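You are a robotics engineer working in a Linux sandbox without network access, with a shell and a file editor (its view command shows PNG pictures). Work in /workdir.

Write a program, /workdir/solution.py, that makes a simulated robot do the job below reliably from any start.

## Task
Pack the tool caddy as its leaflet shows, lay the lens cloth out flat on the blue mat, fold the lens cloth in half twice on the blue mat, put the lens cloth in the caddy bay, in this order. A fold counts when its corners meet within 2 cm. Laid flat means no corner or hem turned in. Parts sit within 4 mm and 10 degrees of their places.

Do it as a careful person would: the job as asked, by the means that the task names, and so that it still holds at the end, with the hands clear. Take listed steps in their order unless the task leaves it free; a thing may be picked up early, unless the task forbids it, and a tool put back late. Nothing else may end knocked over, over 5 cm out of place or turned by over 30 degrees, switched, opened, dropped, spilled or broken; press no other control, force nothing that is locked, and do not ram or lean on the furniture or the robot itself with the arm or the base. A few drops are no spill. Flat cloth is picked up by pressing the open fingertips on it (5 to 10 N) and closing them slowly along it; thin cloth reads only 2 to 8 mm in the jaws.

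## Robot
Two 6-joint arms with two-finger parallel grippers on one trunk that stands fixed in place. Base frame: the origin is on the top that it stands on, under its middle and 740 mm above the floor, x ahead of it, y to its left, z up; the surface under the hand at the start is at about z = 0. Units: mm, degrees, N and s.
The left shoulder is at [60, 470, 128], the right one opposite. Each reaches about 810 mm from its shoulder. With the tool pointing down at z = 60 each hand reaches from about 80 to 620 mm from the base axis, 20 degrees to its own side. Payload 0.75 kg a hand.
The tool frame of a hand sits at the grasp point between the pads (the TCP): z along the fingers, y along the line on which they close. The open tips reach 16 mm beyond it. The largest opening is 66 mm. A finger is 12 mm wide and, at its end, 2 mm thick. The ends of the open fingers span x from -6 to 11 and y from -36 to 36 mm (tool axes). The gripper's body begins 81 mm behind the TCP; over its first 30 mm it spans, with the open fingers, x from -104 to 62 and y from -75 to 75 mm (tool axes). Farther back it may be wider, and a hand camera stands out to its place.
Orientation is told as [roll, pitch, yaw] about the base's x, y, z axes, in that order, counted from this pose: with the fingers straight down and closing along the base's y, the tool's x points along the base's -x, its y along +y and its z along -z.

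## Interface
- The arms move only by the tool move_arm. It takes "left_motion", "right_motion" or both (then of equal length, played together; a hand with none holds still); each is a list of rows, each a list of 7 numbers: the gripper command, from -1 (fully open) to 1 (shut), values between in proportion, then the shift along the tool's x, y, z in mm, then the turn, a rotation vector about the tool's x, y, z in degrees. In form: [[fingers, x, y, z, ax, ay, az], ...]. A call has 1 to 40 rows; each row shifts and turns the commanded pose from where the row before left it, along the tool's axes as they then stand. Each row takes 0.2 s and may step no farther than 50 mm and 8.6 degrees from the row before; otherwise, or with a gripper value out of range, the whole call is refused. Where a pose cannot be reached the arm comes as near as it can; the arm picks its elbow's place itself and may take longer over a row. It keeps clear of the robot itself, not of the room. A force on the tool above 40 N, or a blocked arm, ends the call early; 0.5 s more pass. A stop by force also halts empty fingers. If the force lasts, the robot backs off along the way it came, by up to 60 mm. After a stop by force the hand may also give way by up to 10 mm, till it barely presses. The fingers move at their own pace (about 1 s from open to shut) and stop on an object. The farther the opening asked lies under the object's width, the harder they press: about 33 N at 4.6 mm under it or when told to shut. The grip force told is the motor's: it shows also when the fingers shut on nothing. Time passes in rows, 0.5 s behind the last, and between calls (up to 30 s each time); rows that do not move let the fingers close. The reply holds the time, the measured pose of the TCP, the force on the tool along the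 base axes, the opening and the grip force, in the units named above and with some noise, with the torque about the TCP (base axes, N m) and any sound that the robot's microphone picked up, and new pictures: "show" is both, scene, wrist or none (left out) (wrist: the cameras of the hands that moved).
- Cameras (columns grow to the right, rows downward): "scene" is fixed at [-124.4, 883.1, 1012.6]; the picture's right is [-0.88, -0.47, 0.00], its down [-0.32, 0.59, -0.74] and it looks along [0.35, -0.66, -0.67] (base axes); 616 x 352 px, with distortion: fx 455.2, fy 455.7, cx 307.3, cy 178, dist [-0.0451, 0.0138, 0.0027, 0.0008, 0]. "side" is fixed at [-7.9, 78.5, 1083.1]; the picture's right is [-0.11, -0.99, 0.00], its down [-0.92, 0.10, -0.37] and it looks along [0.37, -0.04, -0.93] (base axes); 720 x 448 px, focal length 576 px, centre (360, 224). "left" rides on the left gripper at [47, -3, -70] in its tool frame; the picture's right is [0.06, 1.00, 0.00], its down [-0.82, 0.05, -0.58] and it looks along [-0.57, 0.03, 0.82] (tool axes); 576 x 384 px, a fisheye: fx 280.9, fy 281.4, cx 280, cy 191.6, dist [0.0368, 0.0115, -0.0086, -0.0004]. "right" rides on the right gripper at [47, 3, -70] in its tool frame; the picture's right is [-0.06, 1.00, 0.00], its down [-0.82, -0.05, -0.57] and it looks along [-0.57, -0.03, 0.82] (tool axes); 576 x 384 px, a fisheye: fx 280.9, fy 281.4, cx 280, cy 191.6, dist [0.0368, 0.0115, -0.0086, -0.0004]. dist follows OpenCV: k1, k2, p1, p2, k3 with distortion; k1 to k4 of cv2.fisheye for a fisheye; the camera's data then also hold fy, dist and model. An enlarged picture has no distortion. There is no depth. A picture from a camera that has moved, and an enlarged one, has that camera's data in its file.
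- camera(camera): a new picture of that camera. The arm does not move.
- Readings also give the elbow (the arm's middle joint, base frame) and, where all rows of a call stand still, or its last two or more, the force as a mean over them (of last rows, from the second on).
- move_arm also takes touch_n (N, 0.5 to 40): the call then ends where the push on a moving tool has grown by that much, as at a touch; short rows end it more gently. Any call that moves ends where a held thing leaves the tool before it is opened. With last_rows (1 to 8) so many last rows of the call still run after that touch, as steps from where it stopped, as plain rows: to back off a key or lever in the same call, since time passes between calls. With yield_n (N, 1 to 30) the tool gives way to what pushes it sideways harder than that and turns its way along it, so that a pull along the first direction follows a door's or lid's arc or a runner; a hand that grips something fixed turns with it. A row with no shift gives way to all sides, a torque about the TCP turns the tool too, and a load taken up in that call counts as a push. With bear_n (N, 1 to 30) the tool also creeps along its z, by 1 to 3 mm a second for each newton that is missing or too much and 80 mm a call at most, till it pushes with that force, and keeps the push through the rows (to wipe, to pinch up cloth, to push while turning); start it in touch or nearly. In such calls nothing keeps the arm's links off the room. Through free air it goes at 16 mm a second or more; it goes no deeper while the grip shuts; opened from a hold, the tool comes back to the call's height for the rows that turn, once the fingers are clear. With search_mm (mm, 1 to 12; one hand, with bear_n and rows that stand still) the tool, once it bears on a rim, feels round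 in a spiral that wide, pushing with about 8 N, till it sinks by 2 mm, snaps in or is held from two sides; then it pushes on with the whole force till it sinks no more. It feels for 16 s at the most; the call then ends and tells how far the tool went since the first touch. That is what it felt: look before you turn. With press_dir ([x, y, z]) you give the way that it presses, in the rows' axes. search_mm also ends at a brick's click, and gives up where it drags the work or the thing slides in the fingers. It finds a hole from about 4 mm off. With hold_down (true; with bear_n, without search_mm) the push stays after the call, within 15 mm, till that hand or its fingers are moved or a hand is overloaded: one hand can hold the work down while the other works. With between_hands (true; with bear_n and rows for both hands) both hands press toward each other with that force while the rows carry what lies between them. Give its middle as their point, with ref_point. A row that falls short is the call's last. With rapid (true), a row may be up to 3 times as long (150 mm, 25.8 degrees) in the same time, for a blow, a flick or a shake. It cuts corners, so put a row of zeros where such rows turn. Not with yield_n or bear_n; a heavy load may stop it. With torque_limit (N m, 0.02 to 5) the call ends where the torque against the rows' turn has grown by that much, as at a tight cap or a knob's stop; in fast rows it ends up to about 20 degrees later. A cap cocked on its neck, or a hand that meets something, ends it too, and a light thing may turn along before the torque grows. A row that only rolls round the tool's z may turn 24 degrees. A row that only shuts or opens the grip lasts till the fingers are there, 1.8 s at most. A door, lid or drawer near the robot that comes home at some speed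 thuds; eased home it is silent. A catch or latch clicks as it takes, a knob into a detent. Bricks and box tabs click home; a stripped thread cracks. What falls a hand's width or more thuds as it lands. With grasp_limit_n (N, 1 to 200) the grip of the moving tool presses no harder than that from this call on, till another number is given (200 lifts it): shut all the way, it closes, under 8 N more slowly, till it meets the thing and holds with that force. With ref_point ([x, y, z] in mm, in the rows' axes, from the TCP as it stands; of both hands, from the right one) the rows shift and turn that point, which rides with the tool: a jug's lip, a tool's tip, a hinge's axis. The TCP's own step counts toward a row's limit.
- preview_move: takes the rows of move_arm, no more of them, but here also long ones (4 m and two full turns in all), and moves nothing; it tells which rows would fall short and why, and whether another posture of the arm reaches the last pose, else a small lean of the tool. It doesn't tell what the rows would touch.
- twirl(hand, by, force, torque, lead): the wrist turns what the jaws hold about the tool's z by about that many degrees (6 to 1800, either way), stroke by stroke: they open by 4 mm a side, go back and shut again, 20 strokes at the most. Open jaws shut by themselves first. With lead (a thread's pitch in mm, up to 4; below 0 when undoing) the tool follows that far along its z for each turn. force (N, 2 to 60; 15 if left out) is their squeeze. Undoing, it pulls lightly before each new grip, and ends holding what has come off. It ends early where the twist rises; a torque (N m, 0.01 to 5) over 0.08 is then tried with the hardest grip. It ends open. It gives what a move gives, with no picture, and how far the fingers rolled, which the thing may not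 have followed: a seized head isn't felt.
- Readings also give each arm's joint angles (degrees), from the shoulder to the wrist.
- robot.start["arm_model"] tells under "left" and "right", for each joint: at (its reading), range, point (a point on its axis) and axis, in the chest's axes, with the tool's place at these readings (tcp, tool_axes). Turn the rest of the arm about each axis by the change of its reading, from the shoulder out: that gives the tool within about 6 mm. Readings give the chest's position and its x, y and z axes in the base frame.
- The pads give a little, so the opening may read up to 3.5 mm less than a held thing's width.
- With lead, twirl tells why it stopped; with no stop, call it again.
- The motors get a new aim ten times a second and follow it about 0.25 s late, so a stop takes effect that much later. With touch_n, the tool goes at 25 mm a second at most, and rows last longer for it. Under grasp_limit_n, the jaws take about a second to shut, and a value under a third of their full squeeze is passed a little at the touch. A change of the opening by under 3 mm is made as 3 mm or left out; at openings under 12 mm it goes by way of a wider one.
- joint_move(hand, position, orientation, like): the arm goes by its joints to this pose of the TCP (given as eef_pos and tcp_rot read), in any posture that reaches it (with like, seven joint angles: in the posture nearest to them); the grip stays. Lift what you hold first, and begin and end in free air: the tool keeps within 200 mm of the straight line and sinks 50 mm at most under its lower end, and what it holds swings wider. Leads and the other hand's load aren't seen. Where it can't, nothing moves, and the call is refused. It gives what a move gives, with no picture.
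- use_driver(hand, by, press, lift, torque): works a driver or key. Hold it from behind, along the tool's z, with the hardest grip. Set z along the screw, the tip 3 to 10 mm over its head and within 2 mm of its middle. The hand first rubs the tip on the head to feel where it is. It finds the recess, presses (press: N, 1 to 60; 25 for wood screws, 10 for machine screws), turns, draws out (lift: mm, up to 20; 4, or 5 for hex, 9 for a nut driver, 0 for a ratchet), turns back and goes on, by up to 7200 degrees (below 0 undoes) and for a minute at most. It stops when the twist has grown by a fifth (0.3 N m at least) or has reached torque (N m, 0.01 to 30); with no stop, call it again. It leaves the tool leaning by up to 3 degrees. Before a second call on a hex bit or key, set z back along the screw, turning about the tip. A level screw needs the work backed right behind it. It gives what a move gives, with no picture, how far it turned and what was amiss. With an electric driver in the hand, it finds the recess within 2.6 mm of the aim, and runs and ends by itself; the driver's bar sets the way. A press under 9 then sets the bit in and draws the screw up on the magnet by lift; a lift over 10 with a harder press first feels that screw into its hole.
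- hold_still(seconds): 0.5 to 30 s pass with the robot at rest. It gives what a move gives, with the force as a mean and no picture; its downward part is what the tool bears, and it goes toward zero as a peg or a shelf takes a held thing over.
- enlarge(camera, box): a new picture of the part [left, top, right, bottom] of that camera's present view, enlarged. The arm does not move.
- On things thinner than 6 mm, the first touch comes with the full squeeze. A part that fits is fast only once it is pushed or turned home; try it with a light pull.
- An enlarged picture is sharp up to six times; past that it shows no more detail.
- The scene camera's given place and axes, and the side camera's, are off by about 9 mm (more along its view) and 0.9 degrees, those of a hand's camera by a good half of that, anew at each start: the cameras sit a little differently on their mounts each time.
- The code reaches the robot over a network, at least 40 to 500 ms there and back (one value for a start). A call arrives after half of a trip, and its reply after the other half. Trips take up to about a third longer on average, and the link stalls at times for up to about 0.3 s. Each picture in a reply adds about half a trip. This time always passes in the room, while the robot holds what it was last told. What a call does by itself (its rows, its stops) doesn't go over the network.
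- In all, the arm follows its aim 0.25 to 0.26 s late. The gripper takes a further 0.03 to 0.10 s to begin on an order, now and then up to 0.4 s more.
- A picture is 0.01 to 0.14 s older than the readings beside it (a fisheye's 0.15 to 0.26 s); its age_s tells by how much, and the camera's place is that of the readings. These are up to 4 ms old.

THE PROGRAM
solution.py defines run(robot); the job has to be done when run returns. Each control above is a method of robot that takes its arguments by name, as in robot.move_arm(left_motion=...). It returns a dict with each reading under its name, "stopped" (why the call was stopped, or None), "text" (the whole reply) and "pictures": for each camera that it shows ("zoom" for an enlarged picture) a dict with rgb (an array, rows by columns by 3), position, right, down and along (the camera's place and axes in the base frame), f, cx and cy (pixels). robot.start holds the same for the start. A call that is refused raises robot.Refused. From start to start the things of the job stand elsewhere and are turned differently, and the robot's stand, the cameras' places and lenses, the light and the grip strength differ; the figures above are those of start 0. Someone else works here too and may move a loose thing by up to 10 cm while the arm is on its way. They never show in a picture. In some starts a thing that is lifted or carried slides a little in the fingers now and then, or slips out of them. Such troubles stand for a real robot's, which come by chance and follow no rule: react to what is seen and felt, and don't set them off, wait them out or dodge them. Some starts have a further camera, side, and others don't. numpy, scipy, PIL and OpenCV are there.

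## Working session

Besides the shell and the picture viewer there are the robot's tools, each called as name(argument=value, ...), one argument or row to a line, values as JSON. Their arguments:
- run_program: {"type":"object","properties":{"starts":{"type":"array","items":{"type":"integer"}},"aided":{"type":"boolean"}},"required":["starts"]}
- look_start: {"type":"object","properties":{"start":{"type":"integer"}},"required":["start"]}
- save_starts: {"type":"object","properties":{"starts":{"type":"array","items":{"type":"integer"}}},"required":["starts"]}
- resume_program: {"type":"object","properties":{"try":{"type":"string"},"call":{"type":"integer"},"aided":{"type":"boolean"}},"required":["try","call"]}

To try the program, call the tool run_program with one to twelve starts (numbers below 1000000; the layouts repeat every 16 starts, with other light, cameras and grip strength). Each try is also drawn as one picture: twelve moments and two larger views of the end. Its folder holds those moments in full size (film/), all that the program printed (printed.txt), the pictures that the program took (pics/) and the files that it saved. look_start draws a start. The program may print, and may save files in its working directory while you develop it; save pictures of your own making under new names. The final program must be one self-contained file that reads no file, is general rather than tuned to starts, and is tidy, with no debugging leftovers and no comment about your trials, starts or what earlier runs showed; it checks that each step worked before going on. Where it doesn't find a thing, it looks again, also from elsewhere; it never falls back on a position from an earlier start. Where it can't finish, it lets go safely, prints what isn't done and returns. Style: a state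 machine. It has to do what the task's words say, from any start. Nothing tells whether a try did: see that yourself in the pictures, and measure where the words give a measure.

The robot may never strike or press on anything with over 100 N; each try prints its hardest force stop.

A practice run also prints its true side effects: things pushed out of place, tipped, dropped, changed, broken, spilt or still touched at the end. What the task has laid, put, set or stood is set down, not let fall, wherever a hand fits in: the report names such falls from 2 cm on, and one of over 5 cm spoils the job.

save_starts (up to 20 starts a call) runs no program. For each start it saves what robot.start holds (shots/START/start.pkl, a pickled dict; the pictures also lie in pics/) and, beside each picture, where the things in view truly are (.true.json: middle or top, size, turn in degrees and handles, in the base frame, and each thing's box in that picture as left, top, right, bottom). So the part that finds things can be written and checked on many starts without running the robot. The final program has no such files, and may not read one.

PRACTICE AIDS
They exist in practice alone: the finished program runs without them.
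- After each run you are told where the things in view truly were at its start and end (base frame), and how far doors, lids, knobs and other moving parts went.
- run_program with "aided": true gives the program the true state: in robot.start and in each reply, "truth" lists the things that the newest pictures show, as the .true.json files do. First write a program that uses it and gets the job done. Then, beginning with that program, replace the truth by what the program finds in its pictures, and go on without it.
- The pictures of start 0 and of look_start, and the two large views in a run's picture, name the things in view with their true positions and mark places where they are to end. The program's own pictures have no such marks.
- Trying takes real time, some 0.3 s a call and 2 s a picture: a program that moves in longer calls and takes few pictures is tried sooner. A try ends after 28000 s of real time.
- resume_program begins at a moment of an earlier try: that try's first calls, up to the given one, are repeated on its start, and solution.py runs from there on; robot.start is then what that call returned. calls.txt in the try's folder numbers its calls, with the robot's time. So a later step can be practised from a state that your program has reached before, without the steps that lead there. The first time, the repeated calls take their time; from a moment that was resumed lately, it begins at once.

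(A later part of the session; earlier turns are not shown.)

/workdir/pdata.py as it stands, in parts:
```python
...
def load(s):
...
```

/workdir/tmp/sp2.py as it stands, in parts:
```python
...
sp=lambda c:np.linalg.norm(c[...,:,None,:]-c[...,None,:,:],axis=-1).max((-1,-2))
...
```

```bash
cd /workdir && cat src/h_outline.py && sed -n 1,215p src/i_hands.py
```

```text
# ---------------------------------------------------------------- seeing the cloth

CLOTH, LAYER = 240.0, 2.0


def fit_rectangle(points, pose, half, give=0.0, doubt=20.0):
    """Pose and half sizes of the rectangle, near a given one, whose sides meet most of the points.

    Its sizes may change by about give, and its turn by about doubt.
    """
    change = np.zeros(5)
    prior = np.diag(1 / np.array([50.0, 50.0, doubt, give + 1e-3, give + 1e-3]) ** 2)
    for scale in (16, 16, 10, 6, 4, 3, 2, 2):
        local = apply(inverse(pose @ upright(*change[:3])), points)[:, :2]
        excess = np.abs(local) - half - change[3:]
        across = np.eye(2)[excess.argmax(1)]
        normals, errors = across * np.sign(local), excess.max(1)
        slopes = np.c_[normals, np.radians(local[:, 0] * normals[:, 1] - local[:, 1] * normals[:, 0]), across]
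        weights = 0.1 / (1 + (errors / np.where(errors > 0, 2 * scale, scale)) ** 2) ** 2
        change += np.linalg.solve(prior + slopes.T @ (slopes * weights[:, None]),
                                  slopes.T @ (weights * errors) - prior @ change)
    return pose @ upright(*change[:3]), half + change[3:]


def best_rectangle(points, half, give, guesses):
    def misfit(fit):
        local = apply(inverse(fit[0]), points)[:, :2]
        return np.minimum(np.abs((np.abs(local) - fit[1]).max(1)), 8).mean()

    return min((fit_rectangle(points, guess, half, give) for guess in guesses), key=misfit)


def cloth_at(picture, points):
    return picture.shows(points) & (sample(picture.colours["yellow"], picture.project(points)) > 0.5)


@dataclass
class Corner:
    pose: np.ndarray        # where the two hems meet, with x along one of them
    side: int               # the other hem runs to the left of that (1) or to the right (-1)
    missing: float          # how far the cloth stays away from that place

    @property
    def point(self):
        return self.pose[:3, 3]

    def inward(self, along, across):
        return apply(self.pose, (along, across * self.side, 0))


class Outline:
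    """What the cloth covers round a place, as seen from above in some pictures."""

    def __init__(self, pictures, middle, reach, height, solids=(), cell=1.25):
        self.pictures, self.low, self.cell, self.height = pictures, np.asarray(middle[:2]) - reach, cell, height
        ticks = np.arange(0, 2 * reach, cell)
        points = level(self.low + grid(ticks, ticks), height)
        coarse = level(self.low + cell + grid(ticks[::3], ticks[::3]), height)
        cover = np.full(len(points), np.nan)
        for picture in pictures:
            eye = picture.camera[:3, 3]
            hidden = hidden_by(solids, eye, coarse, 4).reshape(len(ticks[::3]), -1)
            hidden = hidden.repeat(3, 0).repeat(3, 1)[:len(ticks), :len(ticks)].ravel()
            seen = picture.shows(points) & (unit(eye - points)[:, 2] > 0.4) & ~hidden
            cover = np.fmin(cover, np.where(seen, sample(picture.colours["yellow"], picture.project(points)), np.nan))
        cover = cover.reshape(len(ticks), -1)
        unseen = np.isnan(cover)
        nearest = ndimage.distance_transform_edt(unseen, return_distances=False, return_indices=True)
        mask = self._largest(cover[tuple(nearest)] > 0.5, ~unseen)
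        self.area = mask.sum() * cell ** 2
        depths = ndimage.distance_transform_edt(mask) - ndimage.distance_transform_edt(~mask)
        self.depths = (depths * cell).astype(np.float32)
        rim = mask & ~ndimage.binary_erosion(mask)
        sure = ndimage.binary_erosion(~unseen, iterations=2)
        self.points = points[(rim & sure).ravel()]
        self.in_view = len(self.points) / max(1, rim.sum())
        self.middle = points[mask.ravel()].mean(0) if mask.any() else points.mean(0)

    @staticmethod
    def _largest(mask, seen):
        """The patch of which most was seen, with the dark lines between its folds closed."""
        mask = cv2.morphologyEx(mask.astype(np.uint8), cv2.MORPH_CLOSE, np.ones((5, 5), np.uint8))
        labels, count = ndimage.label(mask)
        sizes = np.bincount(labels[seen], minlength=count + 2)[1:]
        return ndimage.binary_fill_holes(labels == sizes.argmax() + 1)

    def depth(self, points):
        """How far inside the outline points lie; below zero outside."""
        return sample(self.depths, ((np.asarray(points)[..., :2] - self.low) / self.cell)[..., ::-1])

    def edge(self, start, way):
        """Where the outline is left on the way out from a point."""
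        line = start + np.arange(0, 300, 0.5)[:, None] * way
        return line[(self.depth(line) < 0).argmax()]

    def inside(self, point, depth):
        """The spot nearest to a point that lies so deep inside the outline."""
        spots = point + level(grid(span(50, 2), span(50, 2)), 0)
        return spots[(np.linalg.norm(spots - point, axis=1) + 10 * np.maximum(depth - self.depth(spots), 0)).argmin()]

    def corner(self, way, side, near=None):
        """The corner from which the cloth spreads along the heading way and to one side of it."""
        points = self.points
        if near is not None:
            points = points[np.linalg.norm(points - near, axis=1) < 60]
        if len(points) < 20:
            return None
        tip = points[(points @ about_z(way + 45 * side)[:, 0]).argmin()]
        to_middle = upright(CLOTH / 2, side * CLOTH / 2)
        square, _ = best_rectangle(points[np.linalg.norm(points - tip, axis=1) < 50], np.full(2, CLOTH / 2), 0.0,
                                   [upright(*tip[:2], way + turned, self.height) @ to_middle for turned in (0, -25, 25)])
        pose = square @ inverse(to_middle)
        return Corner(pose, side, max(0.0, -float(self.depth(pose[:3, 3]))))

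    def matches(self, later, near):
        """Whether a later outline is about the same near a point."""
        points = later.points[np.linalg.norm(later.points - near, axis=1) < 60]
        return len(points) > 10 and np.percentile(np.abs(self.depth(points)), 30) < 7

    def hem(self, guess):
        """Pose of the middle of the whole hem that lies near a guessed one, with x pointing outward."""
        points = self.points[np.abs(apply(inverse(guess), self.points)[:, 0]) < 60]
        inward = upright(-CLOTH / 2, 0)
        return fit_rectangle(points, guess @ inward, np.full(2, CLOTH / 2), doubt=6)[0] @ inverse(inward)

    def rectangle(self, half, give=0.0):
        """Pose and half sizes of the rectangle that fits best."""
        return best_rectangle(self.points, np.array(half), give,
                              [upright(*self.middle[:2], yaw, self.height) for yaw in span(45, 15)])


# ---------------------------------------------------------------- handling the cloth

HOVER = 45.0


def along(angle):
    """Level unit vector of a heading."""
    return about_z(angle)[:, 0]


def at_height(point, height):
    return np.array([point[0], point[1], height], float)


@dataclass
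class Station:
    """A place for the middle of the fingertips, and the height of their lowest corner."""

    point: np.ndarray
    way: float                  # heading of the line on which the fingers close
    roll: float = 0.0           # of the fingers toward that heading
    opening: float = 0.0
    firm: bool = False          # the hand may not tilt any further to get there
    most_lean: float = 90.0
    lean_cost: float = 1.0

    def raised(self, height):
        return replace(self, point=self.point + height * UP)


def joined(*parts):
    """Tracks made of the given pieces, one after the other."""
    return {arm: [station for part in parts for station in part[arm]] for arm in parts[0]}


def first(tracks, count=1):
    return {arm: track[:count] for arm, track in tracks.items()}


def ending_together(tracks):
    """Tracks of which the shorter waits at its first station."""
    count = max(map(len, tracks.values()))
    return {arm: (track[:1] * count + track)[-count:] for arm, track in tracks.items()}


@dataclass
class Hold:
    """How a hand holds the cloth: to which side of the closing line its camera looks, and its lean that way."""

    arm: Arm
    side: int
    lean: float

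    def pose(self, station):
        yaw = station.way + 90 * self.side
        outward = unit(((station.point - self.arm.shoulder) @ about_z(yaw))[:2])
        lean = np.clip(self.lean, -station.most_lean, station.most_lean)
        for extra in range(0, 1 if station.firm else 41, 2):
            pose = fingers_at(station.point, yaw, lean + 0.6 * extra * outward[0],
                              extra * outward[1] - self.side * station.roll, station.opening)
            if self.arm.at_ease(pose):
                break
        return pose


@dataclass
class Pinch:
    """The inner finger presses on the cloth and stays; the outer one sweeps the cloth up against it."""

    anchor: np.ndarray          # under the inner finger, at the height of the outer one
    way: float                  # heading from the outer finger to the inner one
    width: float
    depth: float                # of the anchor from the cloth's edge
    aside: float = 0.0          # how far to the left of a corner it lies, if it is near one
    stack: float = 0.0          # how much higher the inner finger lies
    draw: float = 0.0           # how far the inner finger first draws the upper layer back from the edge

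    @classmethod
    def at_edge(cls, point, way, depth, aside, stack, draw=0.0):
        """The pinch that begins with the outer finger beside the cloth, so that it gathers all layers."""
        return cls(point + about_z(way) @ (depth, aside, 0), way, depth + 9 + 3 * (not aside and not draw), depth, aside, stack, draw)

    @classmethod
    def on_top(cls, outline, near, way, reach=60):
        """The pinch nearest to a point at which both fingertips come down on the cloth; None if there is none."""
        middles, half = near + level(grid(span(reach, 2), span(reach, 2)), 0), 16 * along(way)
        middles = middles[np.minimum(outline.depth(middles - half), outline.depth(middles + half)) > 9]
        if not len(middles):
            return None
        return cls(middles[np.linalg.norm(middles - near, axis=1).argmin()] + half, way, 32.0, 41.0)

    @property
    def middle(self):
        return self.anchor - along(self.way) * self.width / 2

    def margins(self, outline):
        """The depth and the place aside that this pinch has on an outline."""
        inward, left = along(self.way), along(self.way + 90)
        depth = (self.anchor - outline.edge(self.anchor, -inward)) @ inward
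        if not self.aside:
            return np.array([depth, 0.0])
        middle = self.anchor - inward * min(self.width, depth) / 2 * (not self.draw)
        return np.array([depth, (middle - outline.edge(middle, -np.sign(self.aside) * left)) @ left])

    def fitted(self, outline, deeper=0.0):
        """The same pinch, set at its depth and its place aside on an outline."""
        pinch = replace(self, anchor=self.anchor + np.sign(self.aside) * 8 * along(self.way + 90),
                        width=self.width + deeper, depth=self.depth + deeper)
        for _ in range(3):
            shift = (pinch.depth, pinch.aside) - pinch.margins(outline)
            pinch = replace(pinch, anchor=pinch.anchor + about_z(self.way)[:, :2] @ shift)
        return pinch if np.linalg.norm(pinch.anchor - self.anchor) < 20 else self

    def station(self, share=0.0, lift=0.0):
        """The fingers when they have closed by a share of the way."""
        width = self.width * (1 - share)
        slope = self.stack / max(width, 12.0)
        middle = self.anchor - along(self.way) * width / 2 * np.sqrt(1 - slope ** 2)
        return Station(middle + lift * UP, self.way, np.degrees(np.arcsin(slope)), width, firm=lift < HOVER,
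                       lean_cost=8 if self.draw else 1)

    def shifted(self, inward):
        return replace(self, anchor=self.anchor + inward * along(self.way))

    def on_mat(self, mat):
        """The pinch, shortened so that the outer finger does not begin beside the mat and catch on its edge."""
        outer = apply(inverse(mat), self.anchor - self.width * along(self.way))
        beyond = max(0.0, np.abs(outer[:2]).max() + 4 - MAT_HALF) * bool(self.stack)
        deeper = max(0.0, beyond - 8)
        return replace(self.shifted(deeper), width=self.width - beyond + deeper, depth=self.depth + deeper)

    def opened(self, by):
        """The pinch when the inner finger has drawn the upper layer that far back."""
        return replace(self.shifted(by), width=self.width + by)

    @property
    def drawing(self):
        """The stations from the first touch until the upper layer is drawn back."""
        return [replace(self.opened(min(by, self.draw)), stack=1.0).station() for by in np.arange(0, self.draw + 8, 4.0) if self.draw]

    @property
    def sweeping(self):
        """The stations from there until the fingers are shut.

        Where the outer finger bears the whole push, the hand trails, and its command leads by as much.
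        """
        leading = self.opened(self.draw).shifted(6.0 * bool(self.draw))
        return [leading.station(share) for share in [*np.linspace(0, 1, int(leading.width / 4.5) + 1), 1, 1]]

    @property
    def lifted(self):
        """The shut fingers just off the table."""
        return self.shifted(self.draw if self.stack else -self.width / 2).station(1.0, 16)

    @property
    def stations(self):
        return [self.station(), self.opened(self.draw).station(1.0), self.station(lift=HOVER)]


@dataclass
class Stroke:
    """One fingertip holds the upper layer down; the other slides away from it and smooths that layer."""

    end: np.ndarray             # where the cloth's edge is to lie, at the height of what it lies on
    way: float
    layers: int

    def station(self, width, lift=0.0):
        slope = 0.3 * LAYER * self.layers / max(width, 20.0)
        middle = self.end + along(self.way) * (10 - WIDEST + width / 2) + (0.55 * LAYER * self.layers + lift) * UP
        return Station(middle, self.way, np.degrees(np.arcsin(slope)), width, firm=True)

    @property
    def stations(self):
        return [self.station(12, HOVER), self.station(12), self.station(WIDEST), self.station(WIDEST, HOVER)]


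def arm_gap(first, second):
    """Least distance between two arms, each given as (arm, tool pose, opening)."""
    forearms = []
    for arm, pose, _ in (first, second):
        joints = arm.calibration.joints(arm.side, pose)
        way = (about_z(joints[0]) @ about_y(joints[1] + joints[2]))[:, 2]
        forearms.append(pose[:3, 3] - HAND_LENGTH * pose[:3, 2] - np.linspace(0, FOREARM, 11)[:, None] * way)
    solids = [hand_solids(pose, opening) for _, pose, opening in (first, second)]
    return min(clearance(hand_points(*first[1:]), solids[1]), clearance(forearms[0], solids[1]) - 32,
               clearance(forearms[1], solids[0]) - 32,
               np.linalg.norm(forearms[0][:, None] - forearms[1], axis=2).min() - 64)


class Hands:
    """Plans and plays what one hand, or both together, do with the cloth.

    A track is a list of stations; the tracks of both hands are equally long.
    """

    def __init__(self, place, large, small):
        self.place, self.large, self.small = place, large, small
        self.holds = {}

    def _options(self, arm, track, sides):
        """The holds with which an arm reaches all of a track, with their cost and poses."""
        for side, lean in itertools.product(sides, span(40, 4)):
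            hold, poses = Hold(arm, side, lean), []
            for station in track:
                poses.append(hold.pose(station))
                if not arm.at_ease(poses[-1]):
                    break
            else:
                twists = [arm.twist(pose) for pose in poses]
                if np.abs(twists).max() < 163 and np.abs(np.diff(twists)).max() < 100:
                    tilt = max(180 - tilt_of(pose) for pose in poses)
                    yield track[0].lean_cost * lean ** 2 + tilt ** 2 / 2 + abs(twists[0]), hold, poses
```

```bash
cd /workdir && sed -n 215,357p src/i_hands.py; grep -n "def look" -A14 src/f_workplace.py; python3 - <<'E'
import numpy as np
R=np.load('tmp/sp.npy')
for r in R[np.argsort(R[:,10])]: print('%d | c3 %3.0f in %3.0f out %3.0f | tips %3.0f %3.0f y %3.0f near %3.0f c0 %3.0f | L %3.0f %3.0f %3.0f R %3.0f %3.0f'%tuple(r))
E
python3 tmp/sp2.py
```

```text
                    yield track[0].lean_cost * lean ** 2 + tilt ** 2 / 2 + abs(twists[0]), hold, poses

    def _room(self, arm, track, poses):
        return min(min(hand_gap(pose, station.opening, self.large, self.small) + 6, arm.foot_gap(pose, station.opening),
                       apply(pose, HAND_POINTS)[:, 2].min() - 4) for station, pose in zip(track, poses))

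    def plan(self, *choices, sides=None):
        """Chooses the easiest holds for any of some sets of tracks, and tells for which; None if there are none."""
        plans = [(sum(option[0] for option in options), number, options) for number, tracks in enumerate(choices)
                 for options in itertools.product(*(self._options(arm, track, (sides[arm],) if sides else (1, -1))
                                                    for arm, track in tracks.items()))]
        plans.sort(key=lambda plan: plan[0])
        room = {}
        for margin in (18, 12, 7):
            for _, number, options in plans:
                tracks = choices[number]
                for _, hold, poses in options:
                    if id(hold) not in room:
                        room[id(hold)] = self._room(hold.arm, tracks[hold.arm], poses)
                if min(room[id(hold)] for _, hold, _ in options) < margin:
                    continue
                moments = zip(*([(hold.arm, pose, station.opening) for station, pose in zip(tracks[hold.arm], poses)]
                                for _, hold, poses in options))
                if len(options) == 1 or all(arm_gap(*moment) > margin for moment in moments):
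                    self.holds = {hold.arm: hold for _, hold, _ in options}
                    return number
        return None

    def lead(self, tracks, pace=18.0, shifts=None, **options):
        """Leads the hands along their tracks; where they press on something, shifted, and one row to a station."""
        paths = {arm: [arm.pose] for arm in tracks}
        grips = {arm: [arm.grip] for arm in tracks}
        for stations in zip(*tracks.values()):
            goals = {arm: (moved(self.holds[arm].pose(station), shifts[arm] if shifts else 0),
                           1 - 2 * station.opening / WIDEST) for arm, station in zip(tracks, stations)}
            count = 1 if shifts else max(max(len(arm.line(paths[arm][-1], pose, pace)), int(abs(grip - grips[arm][-1]) / 0.4))
                                         for arm, (pose, grip) in goals.items())
            for arm, (pose, grip) in goals.items():
                paths[arm] += arm.line(paths[arm][-1], pose, pace, count=count)
                grips[arm] += np.linspace(grips[arm][-1], grip, count + 1)[1:].tolist()
        return self.place.follow({arm: path[1:] for arm, path in paths.items()}, free=not shifts,
                                 grips={arm: values[1:] for arm, values in grips.items()}, **options)

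    def reach(self, stations):
        """Brings the hands to stations above the cloth, and gives the picture of each."""
        for arm, station in stations.items():
            pose = self.holds[arm].pose(station)
            arm.set_opening(station.opening)
            if np.linalg.norm(step_between(arm.pose, pose)) > 100:
                back = unit((arm.shoulder - station.point) * (1, 1, 0)) * 50 * (len(stations) > 1)
                self.place.travel(arm, arm.eased(moved(pose, back + 50 * UP)))
        self.lead({arm: [station] for arm, station in stations.items()}, 25, look=True)
        return {arm: self.place.look(arm) for arm in stations}

    def choose(self, track):
        """The nearest hand that can follow a track alone, with the other one out of its way; None if neither can."""
        place = self.place
        for arm in sorted((place.left, place.right), key=lambda arm: np.linalg.norm(arm.tip - track[0].point)):
            if self.plan({arm: track}) is not None:
                place.make_room(arm, track[0].point)
                return arm
        return None

    def slide(self, arm, track):
        """Presses the fingertips on the cloth, and draws it along with them."""
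        self.reach({arm: track[0].raised(HOVER)})
        self.lead({arm: [track[0].raised(2)]}, 10)
        path = arm.through([self.holds[arm].pose(station) for station in track[1:]], 10)
        self.place.follow({arm: [arm.pose] * 6 + path}, free=False, look=True, bear_n=4, press_dir=(-arm.pose[2, :3]).tolist())
        arm.lose_aim()
        self.place.move(arm, raised(arm.pose, HOVER), pace=10, free=False)

    def nudge(self, start, shift):
        """Draws a point of the upper layer along with shut fingers."""
        for firm, shoulder in itertools.product((True, False), (self.place.left.shoulder, self.place.right.shoulder)):
            track = [Station(point, heading(start - shoulder) + 90, firm=firm) for point in (start, start + shift)]
            arm = self.choose(track)
            if arm:
                return self.slide(arm, track)

    def press(self, tracks, force):
        """Presses the fingertips on the cloth. Gives the shift with which each hand's command keeps that up."""
        self.lead({arm: [station.raised(6)] for arm, (station,) in tracks.items()}, 10)
        self.lead(tracks, shifts={arm: -(1 + 3 / arm.stiffness) * UP for arm in tracks})
        shifts = {arm: (arm.pose - self.holds[arm].pose(station))[:3, 3]
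                  - np.clip(4.0, force / arm.stiffness, 12 / arm.stiffness) * UP for arm, (station,) in tracks.items()}
        self.lead(tracks, shifts=shifts)
        return shifts

    def pinch(self, pinches):
        """Gathers the cloth between the fingers and lifts it a little."""
        tracks = {arm: pinch.drawing + pinch.sweeping for arm, pinch in pinches.items()}
        shifts = self.press(first(tracks), 9.0)
        if any(pinch.stack for pinch in pinches.values()):
            self.lead(ending_together(tracks), shifts=shifts)
            # A layer that slides under the inner finger wedges the jaws: that finger has to bear more of the push.
            again = {arm: pinch.sweeping[::-1] + replace(pinch, stack=pinch.stack - 0.7).sweeping
                     for arm, pinch in pinches.items() if arm.opening > 7.3}
            if again:
                self.lead(ending_together(again), shifts=shifts)
        else:
            self.place.grip(list(pinches), 0, rows=7)
        self.lead({arm: [pinch.lifted] for arm, pinch in pinches.items()}, 8, look=True)

    def wipe(self, tracks, force):
        """Presses the fingertips on the cloth, leads them along their tracks there, and lifts them."""
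        self.lead(tracks, shifts=self.press(first(tracks), force))
        self.lead({arm: [track[-1].raised(HOVER)] for arm, track in tracks.items()}, 9, look=True)

    def draw_apart(self, stations, by):
        """Presses both hands on the cloth, and leads them apart until their tips have gone that far."""
        tracks = {arm: [station] for arm, station in stations.items()}
        middle = np.mean([station.point for station in stations.values()], 0)
        self.reach({arm: station.raised(HOVER) for arm, station in stations.items()})
        shifts = self.press(tracks, 6.0)
        wanted = apart(*(arm.tip for arm in stations)) + by
        for _ in range(4):
            missing = wanted - apart(*(arm.tip for arm in stations))
            if missing > 1:
                shifts = {arm: shifts[arm] + unit(station.point - middle) * missing / 2 for arm, station in stations.items()}
                self.lead(tracks, shifts=shifts)
        self.withdraw()

    def smooth(self, stroke):
        """Plays a stroke, if a hand can get there."""
        arm = self.choose(stroke.stations)
        if arm:
            self.reach({arm: stroke.station(12).raised(HOVER)})
            self.wipe({arm: [stroke.station(width) for width in np.linspace(12, WIDEST, 13)]}, 6.0)

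    @property
    def holding(self):
        """The hands that have cloth between their shut fingers."""
        return [arm for arm in self.holds if arm.grip > 0.9 and 0.9 < arm.opening < 12]

    def withdraw(self):
        """Lifts the hands and takes them apart."""
        paths = {}
        for arm in self.holds:
            up = arm.eased(raised(arm.pose, max(10.0, 120 - arm.pose[2, 3])))
            back = arm.eased(moved(up, unit((arm.shoulder - up[:3, 3]) * (1, 1, 0)) * 50 + 20 * UP))
            paths[arm] = arm.line(arm.pose, up, 0, count=4) + arm.line(up, back, 0, count=2)
        self.place.follow(paths)
137 | c3  -9 in  29 out  11 | tips  27  20 y  18 near   3 c0  -4 | L  99  99  98 R 101  98
155 | c3  -0 in  19 out  24 | tips  25  26 y  13 near  -3 c0   4 | L 104 100  97 R  99  97
154 | c3   9 in   7 out  11 | tips  24  26 y  13 near  -1 c0   0 | L 103 102 100 R 100  95
162 | c3  -1 in  -2 out  -5 | tips  26  25 y   5 near   0 c0   1 | L 104 104 103 R 105 103
145 | c3   3 in  12 out  -0 | tips  25  21 y   7 near   1 c0  -2 | L 106 106 106 R 107 102
144 | c3   8 in  25 out  23 | tips  24  17 y  11 near  -3 c0   2 | L 108 107 106 R 106 103
142 | c3   1 in   6 out   8 | tips  26  18 y  17 near  -5 c0   7 | L 110 107 106 R 110 103
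150 | c3   1 in   8 out   6 | tips  23  18 y   9 near  -1 c0  -0 | L 109 109 107 R 106  99
143 | c3  -6 in   7 out   1 | tips  25  18 y   9 near   0 c0   1 | L 111 109 108 R 108 107
133 | c3  14 in  -1 out   1 | tips  28  25 y   7 near   2 c0   8 | L 111 111 112 R 114 114
152 | c3   9 in   8 out  -3 | tips  24  19 y   9 near  -1 c0   4 | L 108 112 115 R 116 111
148 | c3  17 in  -2 out -13 | tips  24  17 y  11 near   1 c0   2 | L 111 112 111 R 112 107
160 | c3  -6 in   1 out  -2 | tips  26  25 y   7 near  -1 c0  -2 | L 112 112 112 R 113 110
129 | c3  -4 in  -3 out  -6 | tips  27  19 y  15 near  -1 c0   1 | L 114 113 110 R 111 105
161 | c3   1 in  11 out  -5 | tips  26  23 y  40 near -43 c0  -3 | L 113 113 112 R 132 108
130 | c3   2 in  -1 out  -8 | tips  28  23 y  16 near  -0 c0  -2 | L 114 114 112 R 114 110
136 | c3   3 in  11 out  -0 | tips  27  24 y  13 near  -2 c0   6 | L 114 114 113 R 114 113
146 | c3   6 in   8 out   7 | tips  23  19 y  10 near  -3 c0   1 | L 114 114 111 R 111 109
156 | c3   2 in   1 out -13 | tips  27  25 y  11 near  -2 c0   2 | L 114 114 111 R 113 110
132 | c3   1 in  13 out  -1 | tips  26  24 y   8 near  -2 c0   0 | L 115 115 116 R 116 118
153 | c3   9 in   4 out -12 | tips  25  23 y  13 near  -2 c0   2 | L 116 115 115 R 124 116
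134 | c3 -12 in -11 out -15 | tips  27  20 y  15 near   2 c0  -5 | L 115 115 114 R 115 113
147 | c3  10 in   5 out -12 | tips  26  18 y   8 near  -0 c0  -2 | L 115 115 115 R 118 119
164 | c3   7 in   2 out -18 | tips  26  25 y  21 near   1 c0  -1 | L 112 116 115 R 115 111
141 | c3  -1 in  -2 out -15 | tips  24  19 y   8 near   3 c0  -7 | L 118 116 115 R 116 114
135 | c3  -3 in   0 out -15 | tips  28  22 y  12 near   1 c0  -3 | L 117 117 115 R 120 118
139 | c3  11 in  -5 out -21 | tips  28  24 y  12 near   1 c0  -3 | L 118 118 117 R 118 113
163 | c3  -7 in   4 out  -2 | tips  27  22 y  20 near  -4 c0   4 | L 118 118 116 R 116 113
157 | c3  -0 in  -2 out  -8 | tips  26  25 y  11 near  -2 c0  -0 | L 120 118 115 R 115 112
140 | c3  13 in  -2 out  -8 | tips  30  22 y  18 near  -0 c0   3 | L 118 118 118 R 119 117
131 | c3   2 in   0 out  -8 | tips  27  20 y  17 near  -3 c0   3 | L 119 119 118 R 124 120
151 | c3  -2 in  15 out -17 | tips  26  19 y  11 near  -4 c0   9 | L 119 119 119 R 144 120
149 | c3   1 in   4 out -12 | tips  25  17 y  10 near   1 c0  -0 | L 119 119 117 R 117 114
138 | c3   4 in   9 out   0 | tips  27  22 y  20 near  -2 c0  11 | L 123 121 120 R 124 124
159 | c3   4 in  -1 out -12 | tips  27  25 y  17 near  -2 c0   2 | L 125 121 118 R 118 113
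0 -2:0.57/0.41 0:0.59/0.44 2:0.61/0.45 4:0.61/0.43 6:0.59/0.40 8:0.54/0.36
0.8 -2:0.63/0.49 0:0.64/0.49 2:0.64/0.47 4:0.62/0.44 6:0.58/0.41 8:0.53/0.39
1.2 -2:0.62/0.50 0:0.64/0.49 2:0.64/0.47 4:0.62/0.45 6:0.59/0.44 8:0.56/0.42
1.6 -2:0.61/0.50 0:0.62/0.49 2:0.62/0.47 4:0.61/0.46 6:0.59/0.45 8:0.56/0.43
-4 0.66 0.4
-2 0.69 0.43
0 0.7 0.45
2 0.68 0.47
4 0.66 0.47
F2 0.6 0.8 0.83 pairs 0.77 centroid 0.97
end 0.46 0.63 0.69 pairs 0.6 centroid 0.86
```

```bash
cd /workdir && cat src/f_workplace.py | sed -n 1,123p; cat dev/full.py; sed -n 1,25p src/a_geometry.py; grep -n "raise " src/c_robot.py
```

```text
# ---------------------------------------------------------------- getting ready

# The leaflet's stand and the wall, in the axes of the caddy, which stands in front of them.
WALL = block((382, 500), (-900, 1200), (0, 900), 500)
LEAFLET = Solid(np.vstack([grid((196, 390), (-192, 235), (0,)), grid((348, 390), (-192, 235), (258,))]), 500)
ARM_FOOT = [Solid(np.vstack([ring(radius, 0, 16), ring(radius, height, 16)]), 500)
            for radius, height in ((106, 12), (72, 230))]
CADDY = block(*zip(-CADDY_HALF, CADDY_HALF), (0, RIM_TOP), 500)
ROUND_BAY = [block(xs, ys, (0, RIM_TOP), 500) for xs, ys in (((-178, 7), (-106, 106)), ((173, 178), (-106, 106)),
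                                                             ((7, 173), (101, 106)), ((7, 173), (-106, -101)))]


class Workplace(Body):
    """The robot at its table: it finds caddy and mat there, and calibrates its arms by them."""

    TRAVEL = 130.0          # the tool passes over everything on the table at this height
    CADDY_VIEWS = ((260, 100, -10, 10), (260, -20, -10, -10), (260, 60, 5, -15), (220, 140, -25, 0),
                   (220, -60, -20, 0), (200, 10, -25, 15))
    MAT_VIEWS = ((380, -40, -20, 0), (330, -100, -15, 10), (330, 20, -15, -10), (300, -60, 0, -15),
                 (300, -140, -25, 0))

    def __init__(self, robot):
        super().__init__(robot)
        self.locator = Locator(self.calibration)
        self.backdrop, self.right_edge = [], None

    @property
    def caddy(self):
        return self.calibration.place("caddy")

    @property
    def mat(self):
        return self.calibration.place("mat")

    @property
    def furniture(self):
        """The backdrop and the feet of the arms."""
        return self.backdrop + [solid.placed(frame(arm.shoulder * (1, 1, 0)))
                                for arm in (self.left, self.right) for solid in ARM_FOOT]

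    def travel(self, arm, pose, look=False, pace=40.0, height=TRAVEL):
        """Swings the hand to a pose, over the things on the table."""
        ends = [raised(end, max(0.0, height - end[2, 3])) for end in (arm.pose, pose)]
        swing = max(arm.routes(*ends, pace),
                    key=lambda route: min(25, *(clearance(apply(tool, HAND_POINTS), self.backdrop) for tool in route)))
        path = arm.line(arm.pose, ends[0], pace / 2) + swing
        return self.follow({arm: path + arm.line(ends[1], pose, pace / 2)}, look)

    def park(self, arm):
        self.travel(arm, hand_pose(arm.shoulder * (1, 0.92, 0) + (240, 0, 210), 0))

    def make_room(self, arm, point):
        """Takes the other hand out of the way of one that is to work at a point."""
        other = self.left if arm is self.right else self.right
        if abs(other.tip[1] - point[1]) < 300:
            self.travel(other, hand_pose((260, point[1] + np.sign(other.shoulder[1]) * 340, 190), 0))

    def view(self, arm, pose):
        self.travel(arm, pose, look=True, height=min(self.TRAVEL, max(pose[2, 3], arm.pose[2, 3])))
        return self.look(arm)

    def views(self, arm, poses):
        """Pictures from those of the poses that the arm reaches."""
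        return (self.view(arm, pose) for pose in poses if arm.reaches(pose))

    def calibrate_right(self):
        arm = self.right
        sweep = [gaze((330, y, 20), 400, yaw, -15) for y, yaw in ((-140, 50), (-20, 70), (-330, 15), (-140, 100))]
        if not any(self.locator.find_caddy(picture) for picture in self.views(arm, sweep)):
            raise Failed("the caddy was not found")
        pockets = apply(self.caddy, (-85, 0, 20))
        fits = [self.locator.caddy(picture)
                for picture in self.views(arm, [gaze(pockets, *view) for view in self.CADDY_VIEWS])]
        sweep = [gaze((370, y, 0), 420, yaw, -5) for y, yaw in ((140, 70), (200, 90), (40, 50))]
        if not any(self.locator.find_mat(picture) for picture in self.views(arm, sweep)):
            raise Failed("the mat was not found")
        for picture in self.views(arm, [gaze(self.mat[:3, 3], 330, 50, -10)]):
            self.locator.mat(picture)
        if sum(map(bool, fits)) < 3 or not self.find_fingers(arm):
            raise Failed("the right arm could not be calibrated")

    def calibrate_left(self):
        poses = [gaze(self.mat[:3, 3], *view) for view in self.MAT_VIEWS]
        fits = [self.locator.mat(picture) for picture in self.views(self.left, poses)]
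        if sum(map(bool, fits)) < 3 or not self.find_fingers(self.left):
            raise Failed("the left arm could not be calibrated")

    def find_fingers(self, arm):
        """Looks at the fingers against the mat."""
        bearing = heading(self.mat[:3, 3] - arm.shoulder)
        spot = self.mat[:3, 3] - about_z(bearing) @ (60, 0, 0)
        poses = [gaze(spot, 200, bearing, ahead, slant=34) for ahead in range(0, 31, 5)]
        pose = next(filter(arm.reaches, poses), poses[-1])
        fits = []
        for width in (24, WIDEST):
            arm.set_opening(width)
            self.travel(arm, pose, height=pose[2, 3])
            self.wait(arm, 4, look=True)
            fits.append(self.locator.fingers(self.look(arm)))
        return any(fits)

    def get_ready(self):
        self.park(self.left)
        self.calibrate_right()
        self.backdrop = [solid.placed(self.caddy) for solid in (LEAFLET, WALL)]
        self.right_edge = self.caddy[1, 3] - 470
        self.park(self.right)
        self.calibrate_left()
        self.park(self.left)


class Stage:
    """A part of the job. Its states are methods, and each returns the next one."""

    def __init__(self, place):
        self.place, self.tries = place, Counter()

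    def attempt(self, what, most, complaint):
        self.tries[what] += 1
        if self.tries[what] > most:
            raise Failed(complaint)
def spy(cls,name,show):
    f=getattr(cls,name)
    def g(self,*a,**k):
        r=f(self,*a,**k)
        try: show(self,r,*a)
        except Exception: say('spy',name,traceback.format_exc()[-200:])
        return r
    g.__name__=name; setattr(cls,name,g)
def ints(v): return ','.join('%d'%round(x) for x in np.ravel(v))
def true_cloth(w):
    for name,kw,r in LOG['robot'].calls[::-1][:3]:
        c=truth(r,'lens cloth')
        if c:
            maty=round((w.mat[1,3]-40)/50)*50+40; C=apply(w.mat@inverse(upright(370,maty)),np.array(c[0]['own_corners'],float))
            return C,c[0]['lies_open'],c[0]['top_z']
def cloth_line(w):
    t=true_cloth(w); return '' if t is None else ' '.join(ints(p) for p in t[0])+' open %.2f top %d'%t[1:]
def held_line(p,r,picture):
    g=p.grasp; say('    held in_hand',(inverse(PADS)@g.in_hand)[:3,3].round(1),g.in_hand[:3,2].round(3),'open',p.arm.opening,'off',p.offset.round(1))
    LOG['robot'].note('held',p.part.pocket,picture.tool,picture.camera,g.in_hand.copy())
spy(Packing,'see_held',held_line)
spy(Packing,'see_caddy',lambda p,r,*a:say('    caddy',r and (r.matches,round(r.share,2),r.change.round(1)),'bias',((p.bias@p.arm.pose)-p.arm.pose)[:3,3].round(1)))
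spy(Packing,'observe',lambda p,r,*a:say('    seen',r,' '.join('%.2f'%q.score for q in p.loose)))
spy(Body,'settle',lambda b,r,arm,pose:say('    settle',r,(arm.pose-pose)[:3,3].round(1),step_between(arm.pose,pose)[3:].round(1)))
spy(Cloth,'overview',lambda c,o,*a:(say('  overview area %.3f in view %.2f'%(o.area/CLOTH**2,o.in_view),'| true',cloth_line(c.place)),LOG['robot'].note('outline',o.points.astype(np.float32),true_cloth(c.place))))
spy(Pinch,'fitted',lambda q,r,*a:say('    fitted',r if r is None else (r.anchor-q.anchor)[:2].round(1),'G%.0f aside %.0f'%(q.depth,q.aside)))
spy(Hands,'plan',lambda h,r,*a:say('  plan',r,r is not None and [(x.arm.side[0],x.side,int(x.lean)) for x in h.holds.values()]))
spy(Hands,'press',lambda h,r,st,*a:say('    press',*['%s F%s off %s tilt %s'%(a.side[0],ints(a.force),(a.pose-h.holds[a].pose(s))[:3,3].round(1),step_between(h.holds[a].pose(s),a.pose)[3:5].round(1)) for a,(s,) in st.items()]))
spy(Hands,'pinch',lambda h,r,ps:say('    pinch',*['%s at %s G%d o%.1f'%(a.side[0],ints(p.anchor),p.depth,a.opening) for a,p in ps.items()]))
def lead_line(h,r,tracks,*a):
    if 'pictures' in h.place.reply and h.place.reply['pictures'] or len(next(iter(tracks.values())))==1 and next(iter(tracks.values()))[0].point[2]>200:
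        say('    lead',*['%s %s o%.1f F%s'%(a.side[0],ints(a.tip),a.opening,ints(a.force)) for a in tracks],'|',cloth_line(h.place) if h.place.reply['pictures'] else '')
spy(Hands,'lead',lead_line)
def drive(w,p,c,state):
    while state:
        name=state.__name__; owner=state.__self__; t0=time.process_time()
        if owner is c or name=='choose': w.robot.note('state',name); snap(w)
        if owner is c: say('>>',name)
        try: state=state()
        except Failed as e:
            say('FAILED',e); print('FAILED',e)
            if owner is c and name=='turn_over' and c.outline.area>0.88*CLOTH**2: state=c.fold_once; continue
            if owner is c: break
            w.grip([w.right],WIDEST); w.park(w.right); state=c.find; continue
        g=p.grasp; extra=''
        if owner is p:
            if name in('choose','approach') and g and p.part and p.part.pose is not None:
                T=g.tool(p.part.pose); extra=f'at {p.part.pose[:3,3].round(1)} yaw {yaw_of(T@frame(rotation=POINTING_DOWN)):.0f} lean {180-tilt_of(T):.0f} open {g.opening:.0f}'
            if name in('align','insert','sink'): extra=f'off {p.offset.round(1)} F {p.arm.force}'
            if name=='press_home': extra=f'proud {p.proud:.1f}'
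            say(name,p.part and p.part.pocket,extra,'t=%d cpu=%.1f'%(w.reply['time_s'],time.process_time()-t0))
        else:
            if name=='inspect': extra='area %.3f '%(c.outline.area/CLOTH**2)+'lacking %.1f at %s'%(c.lacking,ints(c.flaw))
            if name in('check_first_fold','check_second_fold'): extra='shape %s %.1f %s'%(ints(c.shape[0][:2,3]),yaw_of(c.shape[0]),(2*c.shape[1]).round(1))
            say('<<',name,extra,'t=%d cpu=%.1f'%(w.reply['time_s'],time.process_time()-t0))
            if name in globals().get('STOP',()): break
    print({k if isinstance(k,str) else k[0]+'*':v for k,v in (p.tries+c.tries).items() if v>1},int(w.reply['time_s']))
def setup(robot):
    w=begin(robot); p=Packing(w,None); c=Cloth(w,p); p.then=c.find
    if 'FROM' in globals():
        for part in p.parts: part.packed,part.pose=True,w.caddy@part.seats()[0]
        c.hands=Hands(w,w.furniture+[s.placed(w.caddy) for s in ROUND_BAY]+[block((-200,200),(MAT_HALF+15,500),(0,12),500).placed(w.mat)],p.bodies())
    return w,p,c
def trial(robot):
    w,p,c=setup(robot); state=p.survey
    if 'FROM' in globals():
        state=getattr(c,FROM)
        if FROM=='lift': c.overview(c.on_mat(-20,-15),3)
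        if FROM=='fold_twice':
            state=c.check_first_fold; w.look(w.left); C=true_cloth(w)[0]; c.lower=upright(*(C[0]+C[1])[:2]/2,heading(C[1]-C[0])+90)
    drive(w,p,c,state)
def why(h,r,*choices):
    if r is not None: return
    for tracks in choices:
        for arm,track in tracks.items():
            for side in (1,-1):
                out=[]
                for st in track:
                    ok=[(lean,Hold(arm,side,lean).pose(st)) for lean in span(40,4)]; ok=[(l,P) for l,P in ok if arm.at_ease(P) and abs(arm.twist(P))<163]
                    good=[l for l,P in ok if h._room(arm,[st],[P])>7]
                    out.append('%d..%d'%(min(good),max(good)) if good else 'room' if ok else 'reach')
                say('  why',arm.side,side,' '.join(out))
            say('  why pts',' '.join(ints(st.point) for st in track))
if "WHY" in globals(): spy(Hands,"plan",why)
def inspect2(c,f=Cloth.inspect):
    r=f(c)
    if 'FORCE_TURN' in globals() and r.__name__=='fold_once' and not c.tries['turn over']: say('  would fold now'); return c.turn_over
    return r
inspect2.__name__='inspect'; Cloth.inspect=inspect2
"""Packs the tool caddy, lays out and folds the lens cloth, and puts it in the caddy bay.

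Lengths are in mm and angles in degrees. A pose is a 4 x 4 matrix, in the base frame unless
its name says otherwise.
"""

import copy
import itertools
from collections import Counter
from dataclasses import dataclass, field, replace
from functools import cached_property

import cv2
import numpy as np
from scipy import ndimage
from scipy.spatial import ConvexHull
from scipy.spatial.transform import Rotation


class Failed(Exception):
    """A step cannot be finished."""


# ---------------------------------------------------------------- geometry
```

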